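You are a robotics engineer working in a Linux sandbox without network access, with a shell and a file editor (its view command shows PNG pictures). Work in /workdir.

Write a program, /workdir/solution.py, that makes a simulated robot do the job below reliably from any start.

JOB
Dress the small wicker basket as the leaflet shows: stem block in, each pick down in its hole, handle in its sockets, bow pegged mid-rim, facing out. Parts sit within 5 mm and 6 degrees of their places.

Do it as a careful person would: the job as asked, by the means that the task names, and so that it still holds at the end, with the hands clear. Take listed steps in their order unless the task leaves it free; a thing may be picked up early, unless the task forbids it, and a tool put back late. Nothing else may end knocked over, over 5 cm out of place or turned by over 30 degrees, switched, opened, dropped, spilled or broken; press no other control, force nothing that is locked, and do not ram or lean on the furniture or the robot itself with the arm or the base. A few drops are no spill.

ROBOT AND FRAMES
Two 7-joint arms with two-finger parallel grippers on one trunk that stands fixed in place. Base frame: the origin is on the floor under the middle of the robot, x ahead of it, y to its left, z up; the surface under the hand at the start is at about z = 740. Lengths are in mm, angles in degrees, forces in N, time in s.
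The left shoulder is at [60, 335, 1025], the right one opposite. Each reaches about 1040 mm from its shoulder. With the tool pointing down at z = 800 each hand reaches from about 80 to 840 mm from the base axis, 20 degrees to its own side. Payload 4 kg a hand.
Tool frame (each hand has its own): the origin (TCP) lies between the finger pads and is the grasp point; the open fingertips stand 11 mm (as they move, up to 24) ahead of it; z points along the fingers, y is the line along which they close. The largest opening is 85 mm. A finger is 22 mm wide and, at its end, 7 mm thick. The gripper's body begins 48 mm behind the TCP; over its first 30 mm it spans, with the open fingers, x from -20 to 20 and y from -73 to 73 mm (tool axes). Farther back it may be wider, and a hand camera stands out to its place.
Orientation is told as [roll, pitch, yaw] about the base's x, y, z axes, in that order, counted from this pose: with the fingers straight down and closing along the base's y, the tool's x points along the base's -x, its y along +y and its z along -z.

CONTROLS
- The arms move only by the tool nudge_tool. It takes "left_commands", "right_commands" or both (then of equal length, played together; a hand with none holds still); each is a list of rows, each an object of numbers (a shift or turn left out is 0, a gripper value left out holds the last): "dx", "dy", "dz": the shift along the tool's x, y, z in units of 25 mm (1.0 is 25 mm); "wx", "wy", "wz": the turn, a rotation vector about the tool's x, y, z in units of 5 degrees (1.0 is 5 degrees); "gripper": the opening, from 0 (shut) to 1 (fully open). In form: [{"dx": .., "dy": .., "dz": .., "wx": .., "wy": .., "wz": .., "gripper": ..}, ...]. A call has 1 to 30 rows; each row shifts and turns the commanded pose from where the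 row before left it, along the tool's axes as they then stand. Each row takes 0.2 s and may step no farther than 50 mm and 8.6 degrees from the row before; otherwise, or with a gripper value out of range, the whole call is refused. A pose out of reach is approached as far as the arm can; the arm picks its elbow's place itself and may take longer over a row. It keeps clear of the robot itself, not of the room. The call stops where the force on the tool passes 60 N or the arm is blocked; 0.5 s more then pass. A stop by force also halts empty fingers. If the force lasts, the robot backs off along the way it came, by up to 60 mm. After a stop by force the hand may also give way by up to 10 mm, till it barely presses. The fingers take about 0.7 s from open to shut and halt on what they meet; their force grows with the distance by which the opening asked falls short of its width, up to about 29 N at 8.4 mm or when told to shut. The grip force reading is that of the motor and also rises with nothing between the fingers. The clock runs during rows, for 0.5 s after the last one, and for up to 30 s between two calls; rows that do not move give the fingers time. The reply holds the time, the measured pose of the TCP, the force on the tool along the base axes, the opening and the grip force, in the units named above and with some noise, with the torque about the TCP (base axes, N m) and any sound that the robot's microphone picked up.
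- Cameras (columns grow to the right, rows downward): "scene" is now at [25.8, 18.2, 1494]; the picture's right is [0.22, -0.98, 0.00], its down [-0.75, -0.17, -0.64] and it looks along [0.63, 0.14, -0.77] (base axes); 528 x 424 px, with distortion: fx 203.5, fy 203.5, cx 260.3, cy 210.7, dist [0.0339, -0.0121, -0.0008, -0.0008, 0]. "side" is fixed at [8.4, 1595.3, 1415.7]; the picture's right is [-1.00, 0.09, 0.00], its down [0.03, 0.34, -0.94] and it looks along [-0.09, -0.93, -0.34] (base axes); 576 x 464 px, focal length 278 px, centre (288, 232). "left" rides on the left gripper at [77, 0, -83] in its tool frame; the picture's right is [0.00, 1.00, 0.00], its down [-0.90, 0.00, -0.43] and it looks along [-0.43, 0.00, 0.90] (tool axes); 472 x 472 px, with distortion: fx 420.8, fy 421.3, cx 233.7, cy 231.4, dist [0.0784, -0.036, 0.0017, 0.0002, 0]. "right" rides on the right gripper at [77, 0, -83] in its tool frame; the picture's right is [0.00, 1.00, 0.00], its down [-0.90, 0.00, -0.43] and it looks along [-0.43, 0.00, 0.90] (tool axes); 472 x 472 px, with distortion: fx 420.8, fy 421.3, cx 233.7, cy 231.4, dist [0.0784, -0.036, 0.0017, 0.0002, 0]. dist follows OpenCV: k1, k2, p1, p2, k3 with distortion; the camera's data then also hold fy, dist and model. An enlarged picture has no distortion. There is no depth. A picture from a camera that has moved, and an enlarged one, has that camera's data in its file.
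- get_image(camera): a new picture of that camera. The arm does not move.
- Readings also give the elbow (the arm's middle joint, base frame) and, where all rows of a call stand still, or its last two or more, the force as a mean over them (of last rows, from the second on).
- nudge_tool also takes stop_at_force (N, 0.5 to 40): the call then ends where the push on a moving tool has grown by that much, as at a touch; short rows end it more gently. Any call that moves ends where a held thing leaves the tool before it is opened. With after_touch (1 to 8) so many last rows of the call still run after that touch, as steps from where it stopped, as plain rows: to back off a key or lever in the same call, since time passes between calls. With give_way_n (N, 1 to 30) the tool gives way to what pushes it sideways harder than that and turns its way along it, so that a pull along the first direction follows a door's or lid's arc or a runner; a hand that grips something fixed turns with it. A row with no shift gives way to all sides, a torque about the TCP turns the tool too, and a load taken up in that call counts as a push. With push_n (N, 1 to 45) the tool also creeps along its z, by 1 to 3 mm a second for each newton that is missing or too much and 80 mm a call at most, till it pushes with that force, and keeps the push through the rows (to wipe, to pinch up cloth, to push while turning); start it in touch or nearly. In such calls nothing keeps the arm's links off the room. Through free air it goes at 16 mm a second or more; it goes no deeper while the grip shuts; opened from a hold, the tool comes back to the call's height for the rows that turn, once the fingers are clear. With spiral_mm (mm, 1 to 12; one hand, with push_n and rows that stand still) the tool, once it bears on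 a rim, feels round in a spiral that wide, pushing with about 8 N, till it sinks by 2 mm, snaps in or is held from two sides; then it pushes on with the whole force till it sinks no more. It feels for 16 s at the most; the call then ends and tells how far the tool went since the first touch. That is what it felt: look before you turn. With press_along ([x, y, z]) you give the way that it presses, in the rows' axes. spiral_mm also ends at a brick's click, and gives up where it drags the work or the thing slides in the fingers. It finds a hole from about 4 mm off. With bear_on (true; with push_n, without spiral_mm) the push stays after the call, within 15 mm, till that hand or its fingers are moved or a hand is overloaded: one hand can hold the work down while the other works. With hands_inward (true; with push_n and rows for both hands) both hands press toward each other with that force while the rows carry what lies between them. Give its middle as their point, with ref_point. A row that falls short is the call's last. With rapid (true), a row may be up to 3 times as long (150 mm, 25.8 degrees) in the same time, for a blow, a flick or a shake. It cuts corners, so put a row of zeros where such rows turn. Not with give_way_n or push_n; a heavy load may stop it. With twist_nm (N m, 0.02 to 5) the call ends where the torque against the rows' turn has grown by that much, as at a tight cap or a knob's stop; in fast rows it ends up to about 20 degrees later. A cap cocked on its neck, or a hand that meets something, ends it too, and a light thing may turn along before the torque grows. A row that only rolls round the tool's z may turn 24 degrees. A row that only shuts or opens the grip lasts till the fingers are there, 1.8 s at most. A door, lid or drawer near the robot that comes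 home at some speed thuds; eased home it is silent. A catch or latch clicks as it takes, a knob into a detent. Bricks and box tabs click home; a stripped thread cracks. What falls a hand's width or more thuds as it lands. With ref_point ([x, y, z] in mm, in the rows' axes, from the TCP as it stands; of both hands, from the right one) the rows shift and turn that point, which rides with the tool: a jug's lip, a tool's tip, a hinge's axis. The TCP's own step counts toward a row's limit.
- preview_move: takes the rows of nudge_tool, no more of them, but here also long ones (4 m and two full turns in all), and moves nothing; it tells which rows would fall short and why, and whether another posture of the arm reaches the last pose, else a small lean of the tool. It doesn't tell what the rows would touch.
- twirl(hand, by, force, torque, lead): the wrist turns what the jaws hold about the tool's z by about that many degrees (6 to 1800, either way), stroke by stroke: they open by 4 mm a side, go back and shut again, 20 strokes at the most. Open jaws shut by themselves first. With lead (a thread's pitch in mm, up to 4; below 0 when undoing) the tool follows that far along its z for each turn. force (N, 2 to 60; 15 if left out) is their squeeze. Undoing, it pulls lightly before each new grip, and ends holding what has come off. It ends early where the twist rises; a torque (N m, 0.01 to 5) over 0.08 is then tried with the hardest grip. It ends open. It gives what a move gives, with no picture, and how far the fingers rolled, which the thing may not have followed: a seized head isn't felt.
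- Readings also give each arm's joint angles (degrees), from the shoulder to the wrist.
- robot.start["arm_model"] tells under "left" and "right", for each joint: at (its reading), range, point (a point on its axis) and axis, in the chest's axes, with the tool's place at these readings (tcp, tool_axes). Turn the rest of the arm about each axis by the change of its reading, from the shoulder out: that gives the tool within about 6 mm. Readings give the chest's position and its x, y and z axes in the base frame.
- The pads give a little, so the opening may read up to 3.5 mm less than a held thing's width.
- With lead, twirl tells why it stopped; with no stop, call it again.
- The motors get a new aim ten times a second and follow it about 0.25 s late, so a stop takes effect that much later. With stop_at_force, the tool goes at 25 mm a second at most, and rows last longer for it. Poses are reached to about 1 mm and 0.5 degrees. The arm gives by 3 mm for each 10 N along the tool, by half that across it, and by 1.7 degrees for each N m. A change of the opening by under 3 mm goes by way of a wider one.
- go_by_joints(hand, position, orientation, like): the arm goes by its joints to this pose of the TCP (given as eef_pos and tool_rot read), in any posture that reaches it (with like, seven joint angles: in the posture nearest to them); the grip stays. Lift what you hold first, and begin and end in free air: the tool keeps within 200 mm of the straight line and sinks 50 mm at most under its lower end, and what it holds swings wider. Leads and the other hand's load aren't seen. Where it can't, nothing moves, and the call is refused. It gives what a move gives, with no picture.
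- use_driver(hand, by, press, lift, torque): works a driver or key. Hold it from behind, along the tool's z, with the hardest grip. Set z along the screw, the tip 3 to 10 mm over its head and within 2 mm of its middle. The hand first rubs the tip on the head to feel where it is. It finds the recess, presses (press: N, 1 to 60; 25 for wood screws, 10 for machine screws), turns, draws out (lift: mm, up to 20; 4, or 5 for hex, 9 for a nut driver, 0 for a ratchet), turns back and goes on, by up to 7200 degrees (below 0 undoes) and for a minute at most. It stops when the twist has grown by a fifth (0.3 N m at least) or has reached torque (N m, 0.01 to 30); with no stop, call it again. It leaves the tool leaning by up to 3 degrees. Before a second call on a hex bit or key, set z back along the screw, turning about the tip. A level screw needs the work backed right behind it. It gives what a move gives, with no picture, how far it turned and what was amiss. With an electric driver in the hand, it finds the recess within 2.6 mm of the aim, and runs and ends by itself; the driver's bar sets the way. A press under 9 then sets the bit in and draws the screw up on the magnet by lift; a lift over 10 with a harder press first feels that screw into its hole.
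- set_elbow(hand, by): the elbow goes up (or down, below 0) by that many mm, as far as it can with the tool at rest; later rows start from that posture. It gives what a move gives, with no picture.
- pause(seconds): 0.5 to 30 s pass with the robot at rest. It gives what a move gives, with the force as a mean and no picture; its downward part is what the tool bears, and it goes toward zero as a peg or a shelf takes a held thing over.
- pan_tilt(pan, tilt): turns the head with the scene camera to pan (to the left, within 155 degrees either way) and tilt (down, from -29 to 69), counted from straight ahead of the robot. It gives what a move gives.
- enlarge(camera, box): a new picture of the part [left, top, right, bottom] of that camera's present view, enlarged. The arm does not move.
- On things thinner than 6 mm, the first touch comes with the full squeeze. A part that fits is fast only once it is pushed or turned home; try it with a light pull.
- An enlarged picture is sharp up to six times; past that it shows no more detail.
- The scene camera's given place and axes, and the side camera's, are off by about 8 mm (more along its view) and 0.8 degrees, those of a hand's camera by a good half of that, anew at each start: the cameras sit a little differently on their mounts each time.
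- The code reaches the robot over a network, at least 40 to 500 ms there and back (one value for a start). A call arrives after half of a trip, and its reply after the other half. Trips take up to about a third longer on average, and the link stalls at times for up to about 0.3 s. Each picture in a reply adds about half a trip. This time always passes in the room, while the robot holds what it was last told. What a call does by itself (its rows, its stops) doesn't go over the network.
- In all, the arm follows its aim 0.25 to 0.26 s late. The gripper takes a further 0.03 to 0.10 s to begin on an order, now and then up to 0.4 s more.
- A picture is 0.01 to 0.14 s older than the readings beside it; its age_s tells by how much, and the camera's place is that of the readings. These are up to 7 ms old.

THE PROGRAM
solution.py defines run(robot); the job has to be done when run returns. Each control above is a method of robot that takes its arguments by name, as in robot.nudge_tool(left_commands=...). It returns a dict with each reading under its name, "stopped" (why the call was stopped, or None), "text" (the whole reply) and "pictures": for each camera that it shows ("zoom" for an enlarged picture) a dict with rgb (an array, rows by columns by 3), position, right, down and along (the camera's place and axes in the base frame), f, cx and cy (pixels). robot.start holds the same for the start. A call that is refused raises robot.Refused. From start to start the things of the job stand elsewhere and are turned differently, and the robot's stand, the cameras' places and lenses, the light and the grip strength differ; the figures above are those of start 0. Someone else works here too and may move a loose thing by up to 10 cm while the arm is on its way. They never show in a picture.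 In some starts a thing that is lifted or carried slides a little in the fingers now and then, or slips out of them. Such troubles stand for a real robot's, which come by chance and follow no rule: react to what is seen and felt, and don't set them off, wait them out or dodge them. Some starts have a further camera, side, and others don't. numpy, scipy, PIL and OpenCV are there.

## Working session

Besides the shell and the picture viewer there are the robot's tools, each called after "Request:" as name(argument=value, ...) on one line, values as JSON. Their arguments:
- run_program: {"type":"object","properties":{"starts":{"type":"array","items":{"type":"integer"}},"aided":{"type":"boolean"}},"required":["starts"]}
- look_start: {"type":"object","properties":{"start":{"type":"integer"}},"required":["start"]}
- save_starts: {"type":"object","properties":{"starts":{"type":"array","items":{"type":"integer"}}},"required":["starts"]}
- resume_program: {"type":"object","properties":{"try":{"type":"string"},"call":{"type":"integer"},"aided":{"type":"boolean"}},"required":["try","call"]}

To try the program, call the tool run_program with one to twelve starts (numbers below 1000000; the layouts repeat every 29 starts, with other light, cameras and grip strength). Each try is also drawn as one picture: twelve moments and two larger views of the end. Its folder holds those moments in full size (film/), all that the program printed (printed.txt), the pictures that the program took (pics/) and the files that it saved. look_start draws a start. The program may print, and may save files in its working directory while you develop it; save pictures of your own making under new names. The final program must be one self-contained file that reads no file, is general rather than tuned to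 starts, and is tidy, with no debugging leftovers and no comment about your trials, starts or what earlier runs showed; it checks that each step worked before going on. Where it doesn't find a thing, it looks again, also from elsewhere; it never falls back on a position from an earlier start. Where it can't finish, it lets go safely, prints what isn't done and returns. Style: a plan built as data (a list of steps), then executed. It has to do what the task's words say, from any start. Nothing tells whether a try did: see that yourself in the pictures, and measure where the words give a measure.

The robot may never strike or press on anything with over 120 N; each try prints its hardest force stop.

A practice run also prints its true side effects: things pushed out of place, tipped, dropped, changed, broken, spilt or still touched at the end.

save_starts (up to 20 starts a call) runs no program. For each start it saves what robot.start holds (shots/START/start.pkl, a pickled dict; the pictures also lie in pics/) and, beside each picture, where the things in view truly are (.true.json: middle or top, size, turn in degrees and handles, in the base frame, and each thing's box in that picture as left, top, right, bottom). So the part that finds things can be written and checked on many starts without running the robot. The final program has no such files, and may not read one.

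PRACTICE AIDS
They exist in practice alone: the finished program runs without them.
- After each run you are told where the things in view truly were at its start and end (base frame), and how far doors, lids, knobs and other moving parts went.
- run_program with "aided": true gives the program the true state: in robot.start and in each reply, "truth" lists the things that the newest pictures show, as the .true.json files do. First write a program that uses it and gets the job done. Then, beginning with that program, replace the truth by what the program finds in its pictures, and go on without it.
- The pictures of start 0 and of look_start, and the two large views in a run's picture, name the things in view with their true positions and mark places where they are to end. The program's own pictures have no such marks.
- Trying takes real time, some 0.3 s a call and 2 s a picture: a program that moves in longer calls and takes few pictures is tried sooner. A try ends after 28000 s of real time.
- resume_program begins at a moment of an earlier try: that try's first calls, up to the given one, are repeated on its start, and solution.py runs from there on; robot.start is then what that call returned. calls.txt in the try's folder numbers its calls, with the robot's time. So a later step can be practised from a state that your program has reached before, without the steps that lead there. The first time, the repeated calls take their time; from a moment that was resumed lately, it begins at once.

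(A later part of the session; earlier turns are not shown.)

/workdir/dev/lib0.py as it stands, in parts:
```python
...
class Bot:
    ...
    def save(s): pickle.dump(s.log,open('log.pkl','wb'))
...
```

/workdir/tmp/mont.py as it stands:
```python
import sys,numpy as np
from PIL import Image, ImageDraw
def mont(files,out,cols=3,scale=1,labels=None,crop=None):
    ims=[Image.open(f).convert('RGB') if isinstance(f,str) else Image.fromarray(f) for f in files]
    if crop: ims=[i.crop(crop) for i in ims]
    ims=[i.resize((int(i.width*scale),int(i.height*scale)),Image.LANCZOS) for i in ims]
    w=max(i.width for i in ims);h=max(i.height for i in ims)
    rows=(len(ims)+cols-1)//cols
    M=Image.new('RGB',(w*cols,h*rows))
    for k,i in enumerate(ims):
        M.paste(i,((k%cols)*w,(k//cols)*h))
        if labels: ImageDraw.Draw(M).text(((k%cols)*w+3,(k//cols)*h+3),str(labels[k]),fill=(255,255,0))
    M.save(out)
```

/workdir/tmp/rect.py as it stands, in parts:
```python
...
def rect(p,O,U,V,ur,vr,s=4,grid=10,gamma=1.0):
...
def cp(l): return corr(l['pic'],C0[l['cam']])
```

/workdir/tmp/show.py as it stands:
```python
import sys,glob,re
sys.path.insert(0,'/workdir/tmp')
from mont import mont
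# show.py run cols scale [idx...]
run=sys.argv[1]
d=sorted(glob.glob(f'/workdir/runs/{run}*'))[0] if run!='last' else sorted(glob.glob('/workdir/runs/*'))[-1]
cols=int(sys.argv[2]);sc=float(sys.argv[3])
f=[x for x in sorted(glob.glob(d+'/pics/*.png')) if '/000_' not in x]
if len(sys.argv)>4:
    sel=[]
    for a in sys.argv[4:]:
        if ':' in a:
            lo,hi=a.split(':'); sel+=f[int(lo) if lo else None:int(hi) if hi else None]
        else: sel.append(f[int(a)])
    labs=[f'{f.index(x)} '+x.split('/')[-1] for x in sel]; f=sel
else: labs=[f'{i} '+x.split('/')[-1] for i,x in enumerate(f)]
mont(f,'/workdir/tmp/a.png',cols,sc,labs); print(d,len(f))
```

```bash
cd /workdir; head -14 runs/010*/printed.txt | cut -c1-200; python3 -c "
import sys;sys.path.insert(0,'tmp')
from rect import *; from mont import mont
L=pickle.load(open('runs/010_start0/log.pkl','rb'))
ims=[rect(cp(L[0]),[495,421,780],[0,-1,0],[-1,0,0],(-80,80),(-115,115),2.8),
rect(cp(L[4]),[495,-102,780],[0,-1,0],[-1,0,0],(-80,80),(-115,115),2.8),
rect(cp(L[1]),[555,558,780],[0,-1,0],[-1,0,0],(-50,50),(-180,180),1.8),
rect(cp(L[2]),[495,383,740],[1,0,0],[0,0,-1],(-110,110),(-220,10),2.8),
rect(cp(L[3]),[555,558,740],[1,0,0],[0,0,-1],(-180,180),(-220,10),2.4)]
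from PIL import Image
M=np.zeros((1210,1750,3),np.uint8);x=0
for im in ims[:4]: M[:im.shape[0],x:x+im.shape[1]]=im; x+=im.shape[1]+5
im=ims[4];M[650:650+im.shape[0],:im.shape[1]]=im
im=rect(cp(L[6]),[545,-238,740],[1,0,0],[0,0,-1],(-50,50),(-150,0),3.7);M[650:650+im.shape[0],880:880+im.shape[1]]=im
im=rect(cp(L[5]),[545,-238,875],[0,-1,0],[-1,0,0],(-55,55),(-50,50),4.2);M[650:650+im.shape[0],1260:1260+im.shape[1]]=im
Image.fromarray(M).save('tmp/b.png')
"; python3 tmp/show.py last 4 0.8 6 7 8 9 10 11 12 14
```

```text
turned [84.2, 16.7, 91.6, 85.3, -16.8, 94.8, 5.9] [64.3, 24.0, 56.0, 70.7, -19.7, 95.1, -12.6]
right to [ 545. -238.  960.] [  0.   0. 180.] err [-121.   -99.9  -16. ] 75.2 F [-0.4, 0.5, -0.4] w 42.0 J [-99.4, 70.7, -81.0, 144.9, -29.6, -4.9, 111.3] 
right to [ 545. -238.  880.] [  0.   0. 180.] err [0.4 2.  1.2] 0.6 F [0.5, -0.1, -0.8] w 42.0 J [10.6, 34.2, -0.7, 91.3, 0.9, 54.1, -11.5] 
right grip 0 16.9 28.7 [1.6, -0.9, -0.2] 
right to [ 545.1 -235.7  892.8] [  0.   0. 180.] err [ 0.4  0.3 -0.4] 0.2 F [0.1, -0.4, -0.2] w 16.9 J [10.2, 33.6, -0.9, 89.8, 0.4, 56.7, -11.3] 
right to [ 545.5 -235.4  904.4] [  0.   0. 180.] err [-0.1 -0.1  0.1] 0.2 F [0.0, 0.1, -0.7] w 16.9 J [10.2, 32.7, -0.9, 88.9, 0.4, 58.5, -11.3] 
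right to [ 545.4 -235.5  916.5] [  0.   0. 180.] err [-0.5 -0.1  0.1] 0.3 F [-0.6, 0.2, -0.1] w 16.9 J [10.1, 31.9, -1.0, 87.9, 0.4, 60.3, -10.9] 
right to [ 544.9 -235.6  928.6] [  0.   0. 180.] err [ 0.2 -0.3 -0.1] 0.3 F [0.6, 0.7, -0.6] w 16.9 J [10.6, 31.0, -0.7, 86.9, 0.7, 62.1, -11.6] 
right to [ 545.1 -235.9  940.5] [  0.   0. 180.] err [-0.5  0.3 -0.1] 0.2 F [-0.8, 1.5, -0.2] w 16.9 J [10.2, 30.3, -0.9, 85.9, 0.4, 63.9, -11.2] 
right to [470.  60. 960.] [  0.   0. 180.] err [-1.  -1.5  0.3] 0.3 F [0.1, -0.8, -1.2] w 16.9 J [42.1, 38.4, -2.7, 67.3, 1.8, 74.2, -44.5] 
left to [470.  236.1 983.6] [ 0. 80. 90.] err [-0.5  0.8  0.4] 0.2 F [0.2, -0.6, -0.2] w 85.1 J [116.1, -64.1, 122.2, 105.1, -28.7, 62.6, 124.6] 
[{'name': 'pegged gingham bow', 'centre': [501.0, 54.0, 918.0], 'size': [82.0, 36.0, 116.0], 'yaw': -96.0, 'tilt': 50, 'foot_top_z': [863.0, 972.0]}]
right to [469.1  58.1 960.6] [   0.    0. -110.] err [0.9 0.8 0. ] 0.2 F [0.6, 0.1, -0.2] w 16.9 J [33.9, 40.0, -19.0, 66.6, 12.5, 75.2, 18.0] 
right to [470.   58.9 960.6] [  0.   0. 180.] err [ 0.2 -0.2  1.1] 0.2 F [0.2, -1.0, -0.2] w 16.9 J [42.2, 38.8, -2.3, 66.4, 1.5, 75.1, -44.3] 
/workdir/runs/010_start0 8
```

View /workdir/tmp/b.png

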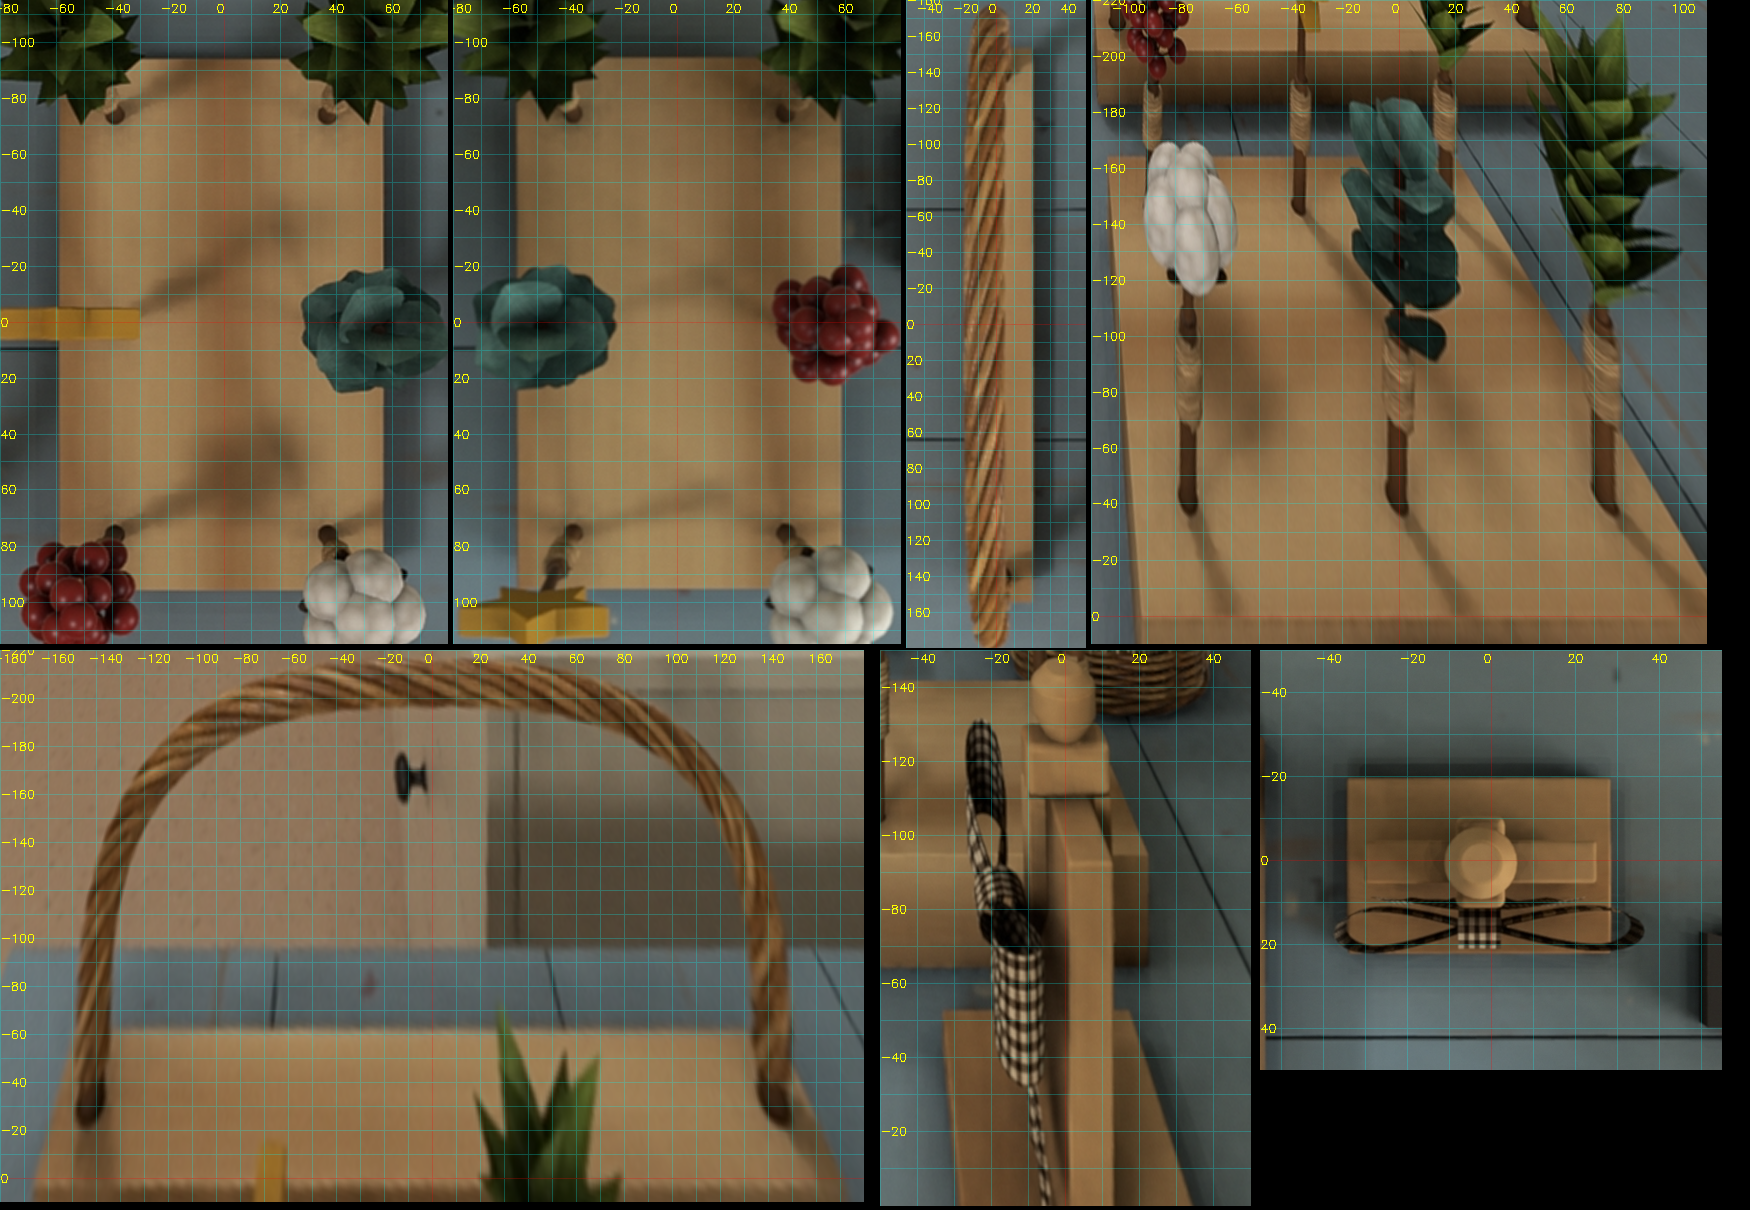

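View /workdir/tmp/a.png

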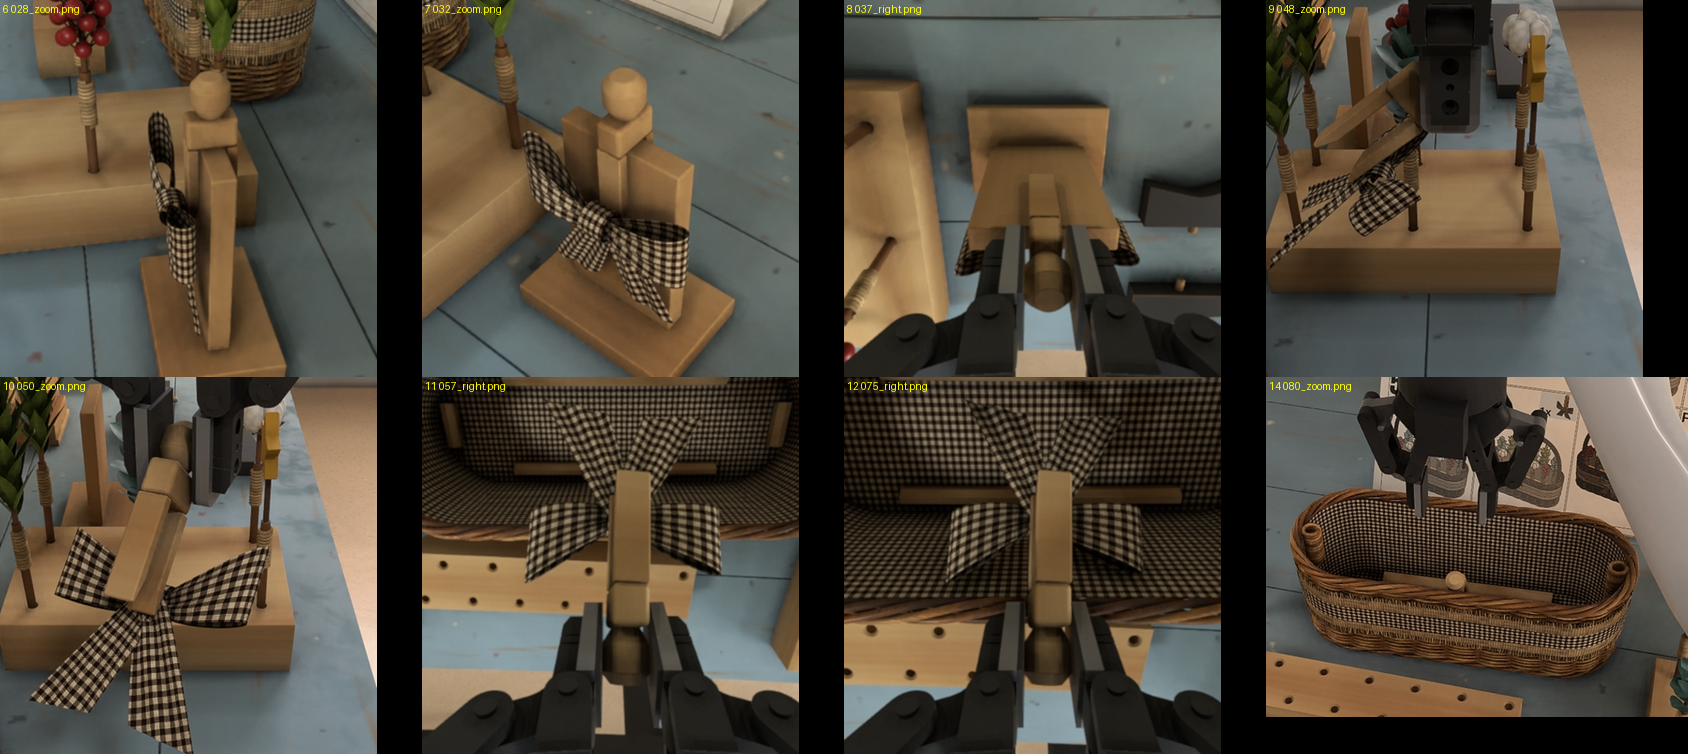

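```bash
cd /workdir && ls && ls dev tmp runs shots | head -100 && cat dev/lib0.py
```

```text
dev
pics
runs
shots
solution.py
start0
tmp
dev:
e1.py
e2.py
e3.py
e4.py
e5.py
e6.py
e7.py
lib0.py

runs:
003_start0
004_start0
005_start0
006_start0
007_start0
008_start0
009_start0
009_start3
010_start0

shots:
0
1
10
11
12
13
14
15
16
17
18
19
2
20
21
22
23
24
25
26
27
28
3
4
5
6
7
8
9

tmp:
a.png
b.png
cal.py
cal0.npy
cal2.py
cal3.py
mont.py
rect.py
show.py
import json, pickle
import numpy as np
import cv2
from scipy.spatial.transform import Rotation as Rot
R0=np.diag([-1.,1.,-1.])
def rpy(r,p,y): return Rot.from_euler('xyz',[r,p,y],degrees=True).as_matrix()@R0
def to_rpy(R): return Rot.from_matrix(R@R0.T).as_euler('xyz',degrees=True)
class Bot:
    def __init__(s,robot):
        s.r=robot; s.last=robot.start; s.log=[]; s.verbose=True
    def upd(s,r):
        if 'left_eef_pos' in r: s.last=r
        return r
    def pose(s,h): return np.array(s.last[h+'_eef_pos'],float), rpy(*s.last[h+'_tool_rot'])
    def rows(s,p0,Ra,p1,Rb,step=40,astep=8,grip=None):
        rv=Rot.from_matrix(Ra.T@Rb).as_rotvec()
        n=int(max(1,np.ceil(np.linalg.norm(p1-p0)/step),np.ceil(np.degrees(np.linalg.norm(rv))/astep)))
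        out=[];R=Ra
        for i in range(n):
            d=R.T@(p1-p0)/n/25; w=np.degrees(rv)/n/5
            row=dict(dx=d[0],dy=d[1],dz=d[2],wx=w[0],wy=w[1],wz=w[2])
            row={k:float(v) for k,v in row.items()}
            if grip is not None: row['gripper']=grip
            out.append(row); R=R@Rot.from_rotvec(rv/n).as_matrix()
        return out
    def move(s,h,p=None,R=None,step=40,astep=8,grip=None,**kw):
        p0,Ra=s.pose(h)
        p=p0 if p is None else np.array(p,float); R=Ra if R is None else R
        rows=s.rows(p0,Ra,p,R,step,astep,grip)
        for i in range(0,len(rows),30):
            r=s.upd(s.r.nudge_tool(**{h+'_commands':rows[i:i+30]},**kw))
            if r['stopped']: break
        q,Rq=s.pose(h)
        if s.verbose: print(h,'to',np.round(p,1),np.round(to_rpy(R),1),'err',np.round(q-p,1),round(np.degrees(Rot.from_matrix(R.T@Rq).magnitude()),1),'F',r[h+'_wrist_force'],'w',r[h+'_gripper_width'],'J',r[h+'_joint angles'],r['stopped'] or '')
        return r
    def grip(s,h,g):
        r=s.upd(s.r.nudge_tool(**{h+'_commands':[{'gripper':g}]}))
        print(h,'grip',g,r[h+'_gripper_width'],r[h+'_grasp_force'],r[h+'_wrist_force'],r['stopped'] or '')
        return r
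    def pic(s,c,box=None):
        r=s.r.get_image(camera=c) if box is None else s.r.enlarge(camera=c,box=[int(v) for v in box])
        s.upd(r)
        p=r['pictures'][c if box is None else 'zoom']
        s.log.append(dict(cam=c,box=box,pic=p,pose={h:s.pose(h) for h in('left','right')},truth=r.get('truth')))
        return p
    def save(s): pickle.dump(s.log,open('log.pkl','wb'))
CAM_P=np.array([77.,0,-83]); CAM_A=np.array([-0.4292,0,0.9032])
def view_pose(target,dist,R):
    return np.array(target,float)-R@(CAM_P+CAM_A*dist)
def project(p,X):
    X=np.atleast_2d(np.array(X,float))-p['position']
    x=X@p['right']/(X@p['along']); y=X@p['down']/(X@p['along'])
    if 'dist' in p:
        k1,k2,p1,p2,k3=p['dist']; r2=x*x+y*y; g=1+k1*r2+k2*r2*r2+k3*r2**3
        x,y=x*g+2*p1*x*y+p2*(r2+2*x*x),y*g+p1*(r2+2*y*y)+2*p2*x*y
    return np.c_[p['cx']+p['f']*x,p['cy']+p.get('fy',p['f'])*y]
def zoom_at(b,c,full,X,half):
    u,v=project(full,X)[0]; H,W=full['rgb'].shape[:2]
    u=np.clip(u,half,W-half);v=np.clip(v,half,H-half)
    return b.pic(c,[u-half,v-half,u+half,v+half])
def lean(az,th,roll=0):
    return Rot.from_euler('ZYZ',[az,-th,roll],degrees=True).as_matrix()@np.diag([1.,-1.,-1.])
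def turn_in(b):
    b.upd(b.r.nudge_tool(left_commands=[{'wz':-4.5}]*8,right_commands=[{'wz':4.5}]*8))
    print('turned',b.last['left_joint angles'],b.last['right_joint angles'])
def truth(r,name):
    return [t for t in r.get('truth',[]) if name in t['name']]
```

View /workdir/start0/pics/000_scene.png

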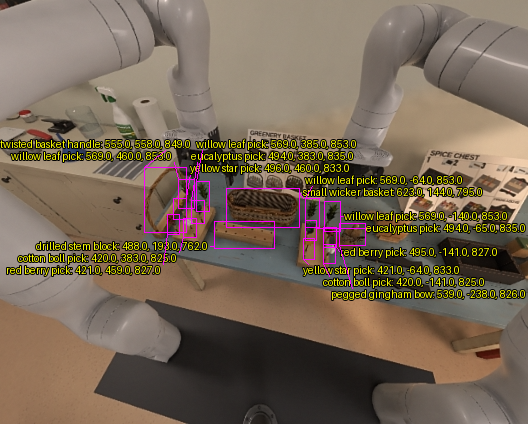

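```bash
cd /workdir && cat tmp/show.py tmp/rect.py tmp/mont.py && cat tmp/cal3.py && ls runs/*/pics | head -150
```

```text
import sys,glob,re
sys.path.insert(0,'/workdir/tmp')
from mont import mont
# show.py run cols scale [idx...]
run=sys.argv[1]
d=sorted(glob.glob(f'/workdir/runs/{run}*'))[0] if run!='last' else sorted(glob.glob('/workdir/runs/*'))[-1]
cols=int(sys.argv[2]);sc=float(sys.argv[3])
f=[x for x in sorted(glob.glob(d+'/pics/*.png')) if '/000_' not in x]
if len(sys.argv)>4:
    sel=[]
    for a in sys.argv[4:]:
        if ':' in a:
            lo,hi=a.split(':'); sel+=f[int(lo) if lo else None:int(hi) if hi else None]
        else: sel.append(f[int(a)])
    labs=[f'{f.index(x)} '+x.split('/')[-1] for x in sel]; f=sel
else: labs=[f'{i} '+x.split('/')[-1] for i,x in enumerate(f)]
mont(f,'/workdir/tmp/a.png',cols,sc,labs); print(d,len(f))
import sys,pickle,numpy as np,cv2
sys.path.insert(0,'/workdir/dev')
from lib0 import *
def rect(p,O,U,V,ur,vr,s=4,grid=10,gamma=1.0):
    us=np.arange(ur[0],ur[1],1/s); vs=np.arange(vr[0],vr[1],1/s)
    uu,vv=np.meshgrid(us,vs)
    X=np.array(O,float)+uu[...,None]*np.array(U)+vv[...,None]*np.array(V)
    uv=project(p,X.reshape(-1,3)).reshape(*uu.shape,2).astype(np.float32)
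    im=cv2.remap(p['rgb'],uv[...,0],uv[...,1],cv2.INTER_CUBIC)
    im=(255*(im/255.)**gamma).astype(np.uint8)
    if grid:
        ov=im.copy()
        for u in range(int(np.ceil(ur[0]/grid))*grid,int(ur[1]),grid):
            cv2.line(ov,(int((u-ur[0])*s),0),(int((u-ur[0])*s),im.shape[0]),(0,255,255) if u else (255,0,0),1)
        for v in range(int(np.ceil(vr[0]/grid))*grid,int(vr[1]),grid):
            cv2.line(ov,(0,int((v-vr[0])*s)),(im.shape[1],int((v-vr[0])*s)),(0,255,255) if v else (255,0,0),1)
        im=cv2.addWeighted(im,.75,ov,.25,0)
        for u in range(int(np.ceil(ur[0]/grid/2))*grid*2,int(ur[1]),grid*2): cv2.putText(im,str(u),(int((u-ur[0])*s)-8,12),0,.4,(255,255,0),1)
        for v in range(int(np.ceil(vr[0]/grid/2))*grid*2,int(vr[1]),grid*2): cv2.putText(im,str(v),(0,int((v-vr[0])*s)+4),0,.4,(255,255,0),1)
    return im
def corr(p,c):
    c=np.array(c,float)
    A=np.c_[p['right'],p['down'],p['along']]; u,_,vt=np.linalg.svd(A);A=u@vt
    B=A@Rot.from_rotvec(np.radians(c[3:])).as_matrix()
    q=dict(p);q['position']=p['position']+A@c[:3];q['right'],q['down'],q['along']=B.T
    return q
C0={'left':[2.84,-2.25,-3.3,-0.18,-0.2,0.1],'right':[-5.5,-0.15,0.5,-0.18,-0.04,0.1],'scene':[0]*6}
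def cp(l): return corr(l['pic'],C0[l['cam']])
import sys,numpy as np
from PIL import Image, ImageDraw
def mont(files,out,cols=3,scale=1,labels=None,crop=None):
    ims=[Image.open(f).convert('RGB') if isinstance(f,str) else Image.fromarray(f) for f in files]
    if crop: ims=[i.crop(crop) for i in ims]
    ims=[i.resize((int(i.width*scale),int(i.height*scale)),Image.LANCZOS) for i in ims]
    w=max(i.width for i in ims);h=max(i.height for i in ims)
    rows=(len(ims)+cols-1)//cols
    M=Image.new('RGB',(w*cols,h*rows))
    for k,i in enumerate(ims):
        M.paste(i,((k%cols)*w,(k//cols)*h))
        if labels: ImageDraw.Draw(M).text(((k%cols)*w+3,(k//cols)*h+3),str(labels[k]),fill=(255,255,0))
    M.save(out)
exec(open('tmp/cal2.py').read().split('for run,B in')[0])
for run,B in (('009_start0',(488,193,0)),('009_start3',(453,106,4))):
    L=pickle.load(open(f'runs/{run}/log.pkl','rb'))
    obs=[(i,k,uv) for i in range(20) for k,uv in holes_in(L[i]['pic'],B)]
    for idx in(range(10),range(10,20)):
        O=[o for o in obs if o[0] in idx]
        P0=holes(*B,783.7)
        def res(v):
            P=P0+v[6:].reshape(12,3)
            cs={i:corr(L[i]['pic'],v[:6]) for i in idx}
            return np.r_[np.ravel([project(cs[i],P[k])[0]-uv for i,k,uv in O]),v*1e-3]
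        r=least_squares(res,np.zeros(42))
        e=r.fun[:2*len(O)].reshape(-1,2)
        print(r.x[:6],'rms %.3f'%e.std()); print(r.x[6:].reshape(12,3).T)
runs/003_start0/pics:
000_left.json
000_left.png
000_right.json
000_right.png
000_scene.json
000_scene.png
000_side.json
000_side.png
001_zoom.json
001_zoom.png
002_zoom.json
002_zoom.png
003_zoom.json
003_zoom.png
004_zoom.json
004_zoom.png
005_zoom.json
005_zoom.png
006_zoom.json
006_zoom.png

runs/004_start0/pics:
000_left.json
000_left.png
000_right.json
000_right.png
000_scene.json
000_scene.png
000_side.json
000_side.png
003_left.json
003_left.png
004_zoom.json
004_zoom.png
005_zoom.json
005_zoom.png
007_zoom.json
007_zoom.png
008_zoom.json
008_zoom.png
009_zoom.json
009_zoom.png
011_left.json
011_left.png
012_zoom.json
012_zoom.png
013_zoom.json
013_zoom.png

runs/005_start0/pics:
000_left.json
000_left.png
000_right.json
000_right.png
000_scene.json
000_scene.png
000_side.json
000_side.png
003_left.json
003_left.png
005_zoom.json
005_zoom.png
006_zoom.json
006_zoom.png
007_zoom.json
007_zoom.png
009_left.json
009_left.png
014_right.json
014_right.png
015_zoom.json
015_zoom.png
016_zoom.json
016_zoom.png
017_zoom.json
017_zoom.png
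022_left.json
022_left.png
023_zoom.json
023_zoom.png
024_zoom.json
024_zoom.png
025_zoom.json
025_zoom.png
027_zoom.json
027_zoom.png

runs/006_start0/pics:
000_left.json
000_left.png
000_right.json
000_right.png
000_scene.json
000_scene.png
000_side.json
000_side.png
024_right.json
024_right.png
052_right.json
052_right.png
072_right.json
072_right.png
099_right.json
099_right.png
129_right.json
129_right.png
157_right.json
157_right.png

runs/007_start0/pics:
000_left.json
000_left.png
000_right.json
000_right.png
000_scene.json
000_scene.png
000_side.json
000_side.png
007_left.json
007_left.png
010_left.json
010_left.png
011_zoom.json
011_zoom.png
014_zoom.json
014_zoom.png
016_zoom.json
016_zoom.png
024_scene.json
024_scene.png
027_left.json
027_left.png
028_zoom.json
028_zoom.png
029_right.json
029_right.png
030_scene.json
030_scene.png
031_zoom.json
031_zoom.png

runs/008_start0/pics:
000_left.json
000_left.png
000_right.json
000_right.png
000_scene.json
000_scene.png
000_side.json
```

```bash
cd /workdir && cat tmp/cal2.py tmp/cal.py; cat dev/e7.py; ls shots/0 shots/0/pics; cat shots/0/pics/*scene.true.json | head -c 3000
```

```text
import sys;sys.path.insert(0,'/workdir/tmp')
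from rect import *
from scipy.optimize import least_squares
src=open('tmp/cal.py').read()
exec(src[src.index('H=np.array'):src.index('obs=[]')])
np.set_printoptions(precision=2,suppress=True,linewidth=170)
def holes_in(p,B):
    # coarse shift search
    P=holes(*B,783.7)
    im=rect(p,[B[0],B[1],783.7],[1,0,0],[0,1,0],(-90,90),(-170,170),1,grid=0).astype(np.float32)[...,0]
    dog=cv2.GaussianBlur(im,(0,0),5)-cv2.GaussianBlur(im,(0,0),2)
    best=max(((sum(dog[int(round(X[1]-B[1]+170+dy)),int(round(X[0]-B[0]+90+dx))] for X in P),dx,dy) for dx in range(-24,25) for dy in range(-24,25)))
    out=[]
    for k,X in enumerate(P+[best[1],best[2],0]):
        uv=project(p,X)[0]
        if not(15<uv[0]<p['rgb'].shape[1]-15 and 15<uv[1]<p['rgb'].shape[0]-15) or ('dist' in p and uv[1]>300 and (uv[0]<90 or uv[0]>370)): continue
        Y,dia=find(p,X,6)
        if 5<dia<8: out.append((k,project(p,Y)[0]))
    return out
for run,B in (('009_start0',(488,193,0)),('009_start3',(453,106,4))):
    L=pickle.load(open(f'runs/{run}/log.pkl','rb'))
    obs=[(i,k,uv) for i in range(20) for k,uv in holes_in(L[i]['pic'],B)]
    def fit(idx,mask,label,detail=False):
        O=[o for o in obs if o[0] in idx]
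        sig=np.array([5,5,5,.5,.5,.5, 50,50,10, 3, 20, 20,8,8,.05])*np.where(mask,1,1e-4)
        def res(v):
            P=holes(B[0]+v[6],B[1]+v[7],B[2]+v[8],783.7+v[9]); P[:,:2]=P[:,:2].mean(0)+(P[:,:2]-P[:,:2].mean(0))*(1+v[10]*1e-3)
            cs={}
            for i in idx:
                q=corr(L[i]['pic'],v[:6]); q['f']=q['f']*(1+v[11]*1e-3);q['fy']=q['fy']*(1+v[11]*1e-3);q['cx']=q['cx']+v[12];q['cy']=q['cy']+v[13];q['dist']=q['dist']+[v[14],0,0,0,0];cs[i]=q
            return np.r_[np.ravel([project(cs[i],P[k])[0]-uv for i,k,uv in O]),v/sig*.1]
        r=least_squares(res,np.zeros(15),x_scale=sig)
        e=r.fun[:2*len(O)].reshape(-1,2)
        print(label,r.x,'rms %.3f'%e.std())
        if detail:
            for i in idx:
                m=np.array([o[0]==i for o in O]); print('      ',i,m.sum(),e[m].mean(0),e[m].std(0))
    print(run)
    for idx in(range(10),range(10,20)):
        fit(idx,[1]*9+[0,0,0,0,0,0],'base')
        fit(idx,[1]*9+[1,0,1,0,0,0],'f z ',True)
        fit(idx,[1]*9+[1,1,1,1,1,1],'all ')
import sys;sys.path.insert(0,'/workdir/tmp')
from rect import *
from scipy.optimize import least_squares
L=pickle.load(open('runs/008_start0/log.pkl','rb'))
H=np.array([(18,94.5-42*i) for i in range(6)]+[(-18,115.5-42*i) for i in range(6)])
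def holes(x,y,yaw,z):
    c,s=np.cos(np.radians(yaw)),np.sin(np.radians(yaw))
    return np.c_[x+c*H[:,0]-s*H[:,1],y+s*H[:,0]+c*H[:,1],np.full(12,z)]
def corr(p,c):
    A=np.c_[p['right'],p['down'],p['along']]; u,_,vt=np.linalg.svd(A);A=u@vt
    B=A@Rot.from_rotvec(np.radians(c[3:])).as_matrix()
    q=dict(p);q['position']=p['position']+A@c[:3];q['right'],q['down'],q['along']=B.T
    return q
def find(p,X,r=9):
    s=5
    for it in range(2):
        im=rect(p,X,[1,0,0],[0,1,0],(-r,r+.01),(-r,r+.01),s,grid=0).astype(np.float32)[...,0]
        g=np.arange(im.shape[0])/s-r
        uu,vv=np.meshgrid(g,g)
        bg=np.percentile(im,70)
        d=np.clip((0.72*bg-im)/(0.25*bg),0,1)
        if it==0:
            k=cv2.GaussianBlur(d*(cv2.GaussianBlur(im,(0,0),3*s)>0.55*bg),(0,0),2*s); j=np.unravel_index(k.argmax(),k.shape)
            X=X+[uu[j],vv[j],0]; r=6
        else:
            d*=np.hypot(uu,vv)<5
            X=X+[(d*uu).sum()/d.sum(),(d*vv).sum()/d.sum(),0]
            area=d.sum()/s/s
    return X,2*np.sqrt(area/np.pi)
obs=[]
for i in (0,1,2,3,10,11,12):
    p=L[i]['pic']
    for k,X in enumerate(holes(488,193,0,783.7)):
        uv=project(p,X)[0]
        if not(15<uv[0]<455 and 15<uv[1]<455) or (uv[1]>300 and (uv[0]<90 or uv[0]>370)): continue
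        Y,dia=find(p,X)
        if 5<dia<8: obs.append((i,k,project(p,Y)[0],dia))
print(len(obs),np.mean([o[3] for o in obs]))
def res(v,free):
    P=holes(v[12],v[13],v[14],783.7+(v[15] if free else 0))
    P[:,:2]=v[12:14]+(P[:,:2]-v[12:14])*(1+(v[16]*1e-3 if free>1 else 0))
    out=[]
    cs={i:corr(L[i]['pic'],v[:6] if i<10 else v[6:12]) for i in set(o[0] for o in obs)}
    for i,k,uv,_ in obs: out.append(project(cs[i],P[k])[0]-uv)
    return np.r_[np.ravel(out),v[:12]/np.tile([5,5,5,.5,.5,.5],2)*.15,v[15:]*1e-4]
np.set_printoptions(precision=2,suppress=True,linewidth=150)
for free in(0,1,2):
    r=least_squares(res,np.r_[np.zeros(12),488,193,0,0,0],args=(free,),loss='soft_l1',f_scale=.3)
    e=r.fun[:2*len(obs)].reshape(-1,2)
    print(r.x,'rms',e.std())
    print(np.sqrt(np.diag(np.linalg.inv(r.jac.T@r.jac)))*0.15)
    for i in sorted(set(o[0] for o in obs)):
        m=np.array([o[0]==i for o in obs]); print('   ',i,m.sum(),e[m].mean(0),e[m].std(0))
    if free==0: np.save('tmp/cal0.npy',r.x)
print('-----')
def fit(idx,mask,label):
    O=[o for o in obs if o[0] in idx]
    sig=np.array([5,5,5,.5,.5,.5, 50,50,10, 3, 20, 20,8,8,.05])*np.where(mask,1,1e-4)
    def res(v):
        P=holes(488+v[6],193+v[7],v[8],783.7+v[9]); P[:,:2]=P[:,:2].mean(0)+(P[:,:2]-P[:,:2].mean(0))*(1+v[10]*1e-3)
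        cs={}
        for i in idx:
            q=corr(L[i]['pic'],v[:6]); q['f']=q['f']*(1+v[11]*1e-3);q['fy']=q['fy']*(1+v[11]*1e-3);q['cx']=q['cx']+v[12];q['cy']=q['cy']+v[13];q['dist']=q['dist']+[v[14],0,0,0,0];cs[i]=q
        return np.r_[np.ravel([project(cs[i],P[k])[0]-uv for i,k,uv,_ in O]),v/sig*.1]
    r=least_squares(res,np.zeros(15),x_scale=sig)
    e=r.fun[:2*len(O)].reshape(-1,2)
    print(label,r.x,'rms %.3f'%e.std())
for idx in((0,1,2,3),(10,11,12)):
    fit(idx,[1]*9+[0,0,0,0,0,0],'base')
    fit(idx,[1]*9+[0,0,1,0,0,0],'f   ')
    fit(idx,[1]*9+[1,0,1,0,0,0],'f z ')
    fit(idx,[1]*9+[0,1,0,0,0,0],'scal')
    fit(idx,[1]*9+[0,0,1,1,1,0],'f c ')
    fit(idx,[1]*9+[0,0,1,1,1,1],'fck ')
    fit(idx,[1]*9+[1,1,1,1,1,1],'all ')
for i in (0,1,2,3,10,11,12): print(L[i]['pic']['age_s'])
def run(robot):
    b=Bot(robot); b.verbose=False
    turn_in(b)
    def view(h,X,az,th,d,half=None):
        R=lean(az,th); b.move(h,view_pose(X,d,R),R); b.upd(robot.pause(seconds=0.5))
        return b.pic(h) if half is None else b.pic(h,[234-half,231-half,234+half,231+half])
    view('left',[495,421,780],0,25,400,150)
    view('left',[555,558,780],0,25,420)
    view('left',[495,421,830],60,65,400,150)
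    view('left',[555,558,850],80,60,440)
    b.move('left',[450,300,1100],lean(0,10))
    view('right',[495,-102,780],0,25,400,150)
    view('right',[539,-238,830],0,25,330,90)
    view('right',[539,-238,830],80,80,330,110)
    view('right',[539,-238,830],35,70,300,110)
    b.verbose=True
    R=lean(0,0)
    b.move('right',[545,-238,960],R,grip=0.5)
    b.move('right',[545,-238,884+24-28],R,step=15)
    b.grip('right',0); b.pic('right')
    for i in range(5):
        b.move('right',b.pose('right')[0]+[0,0,12],R,step=5)
    b.move('right',[470,60,960],R)
    view('left',[470,60,900],-90,80,300,110); print(truth(b.last,'bow'))
    b.move('right',None,lean(70,0)); b.pic('left',[124,121,344,341])
    b.move('right',None,lean(0,0))
    b.move('left',[450,350,1100],lean(0,10))
    a=np.radians(3.3)
    t=np.array([622.7-56*np.cos(a),144-56*np.sin(a),0])
    R=lean(3.3,0)
    b.move('right',t+[0,0,975],R); b.move('right',t+[0,0,965],R); b.pic('right')
    for i in range(14):
        r=b.move('right',t+[0,0,955-6*i],R,step=3,stop_at_force=6)
        if r['stopped']: break
    b.pic('right'); print(truth(b.last,'bow'),truth(b.last,'wicker'))
    b.grip('right',0.5)
    b.move('right',t+[0,0,1000],R); b.pic('right')
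    b.pic('scene',[225,165,305,235]); print(truth(b.last,'bow'),truth(b.last,'wicker'))
    b.save()
shots/0:
pics
start.pkl

shots/0/pics:
000_left.json
000_left.png
000_left.true.json
000_right.json
000_right.png
000_right.true.json
000_scene.json
000_scene.png
000_scene.true.json
000_side.json
000_side.png
000_side.true.json
{"time_s": 0.0, "things": [{"name": "small wicker basket", "centre": [623.0, 144.0, 795.0], "size": [319.0, 123.0, 110.0], "yaw": -87.0, "tilt": 0, "foot_top_z": [740.0, 850.0], "box": [226, 188, 299, 227]}, {"name": "drilled stem block", "centre": [488.0, 193.0, 762.0], "size": [252.0, 56.0, 45.0], "yaw": -90.0, "tilt": 0, "foot_top_z": [740.0, 785.0], "box": [214, 221, 274, 248]}, {"name": "red berry pick", "centre": [495.0, -141.0, 827.0], "size": [33.0, 33.0, 155.0], "yaw": -90.0, "tilt": 1, "foot_top_z": [750.0, 905.0], "box": [323, 227, 336, 247]}, {"name": "cotton boll pick", "centre": [420.0, 383.0, 825.0], "size": [32.0, 33.0, 149.0], "yaw": -90.0, "tilt": 0, "foot_top_z": [750.0, 899.0], "box": [183, 218, 196, 237]}, {"name": "yellow star pick", "centre": [421.0, -64.0, 833.0], "size": [38.0, 10.0, 166.0], "yaw": -90.0, "tilt": 1, "foot_top_z": [750.0, 916.0], "box": [303, 238, 314, 259]}, {"name": "yellow star pick", "centre": [496.0, 460.0, 833.0], "size": [38.0, 10.0, 166.0], "yaw": -90.0, "tilt": 1, "foot_top_z": [750.0, 916.0], "box": [173, 198, 186, 219]}, {"name": "cotton boll pick", "centre": [420.0, -141.0, 825.0], "size": [32.0, 33.0, 149.0], "yaw": -90.0, "tilt": 0, "foot_top_z": [750.0, 899.0], "box": [323, 244, 335, 263]}, {"name": "red berry pick", "centre": [421.0, 459.0, 827.0], "size": [33.0, 33.0, 155.0], "yaw": -90.0, "tilt": 1, "foot_top_z": [750.0, 905.0], "box": [167, 214, 179, 234]}, {"name": "eucalyptus pick", "centre":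 [494.0, 383.0, 835.0], "size": [37.0, 34.0, 171.0], "yaw": -90.0, "tilt": 1, "foot_top_z": [750.0, 921.0], "box": [191, 200, 204, 223]}, {"name": "willow leaf pick", "centre": [569.0, -64.0, 853.0], "size": [40.0, 41.0, 205.0], "yaw": -90.0, "tilt": 1, "foot_top_z": [750.0, 956.0], "box": [305, 198, 319, 227]}, {"name": "willow leaf pick", "centre": [569.0, 460.0, 853.0], "size": [40.0, 41.0, 205.0], "yaw": -90.0, "tilt": 1, "foot_top_z": [750.0, 956.0], "box": [178, 179, 194, 208]}, {"name": "willow leaf pick", "centre": [569.0, -140.0, 853.0], "size": [40.0, 41.0, 205.0], "yaw": -90.0, "tilt": 1, "foot_top_z": [750.0, 956.0], "box": [324, 201, 340, 231]}, {"name": "willow leaf pick", "centre": [569.0, 385.0, 853.0], "size": [40.0, 41.0, 205.0], "yaw": -90.0, "tilt": 1, "foot_top_z": [750.0, 956.0], "box": [196, 181, 209, 211]}, {"name": "eucalyptus pick", "centre": [494.0, -65.0, 835.0], "size": [37.0, 34.0, 171.0], "yaw": -90.0, "tilt": 1, "foot_top_z": [750.0, 921.0], "box": [305, 220, 316, 240]}, {"name": "twisted basket handle", "centre": [555.0, 558.0, 849.0], "size": [296.0, 14.0, 202.0], "yaw": 0.0, "tilt": 2, "foot_top_z": [748.0, 950.0], "box": [144, 167, 186, 232]}, {"name": "pegged gingham bow", "centre": [539.0, -238.0, 826.0], "size": [82.0, 36.0, 116.0], "yaw": -90.0, "tilt": 1, "foot_top_z": [768.0, 884.0], "box": [339, 223, 365, 245]}]}
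```

```bash
cd /workdir && python tmp/show.py 003 3 1 && cp tmp/a.png tmp/b.png && python tmp/show.py 010 4 1
```

```text
/workdir/runs/003_start0 6
/workdir/runs/010_start0 15
```

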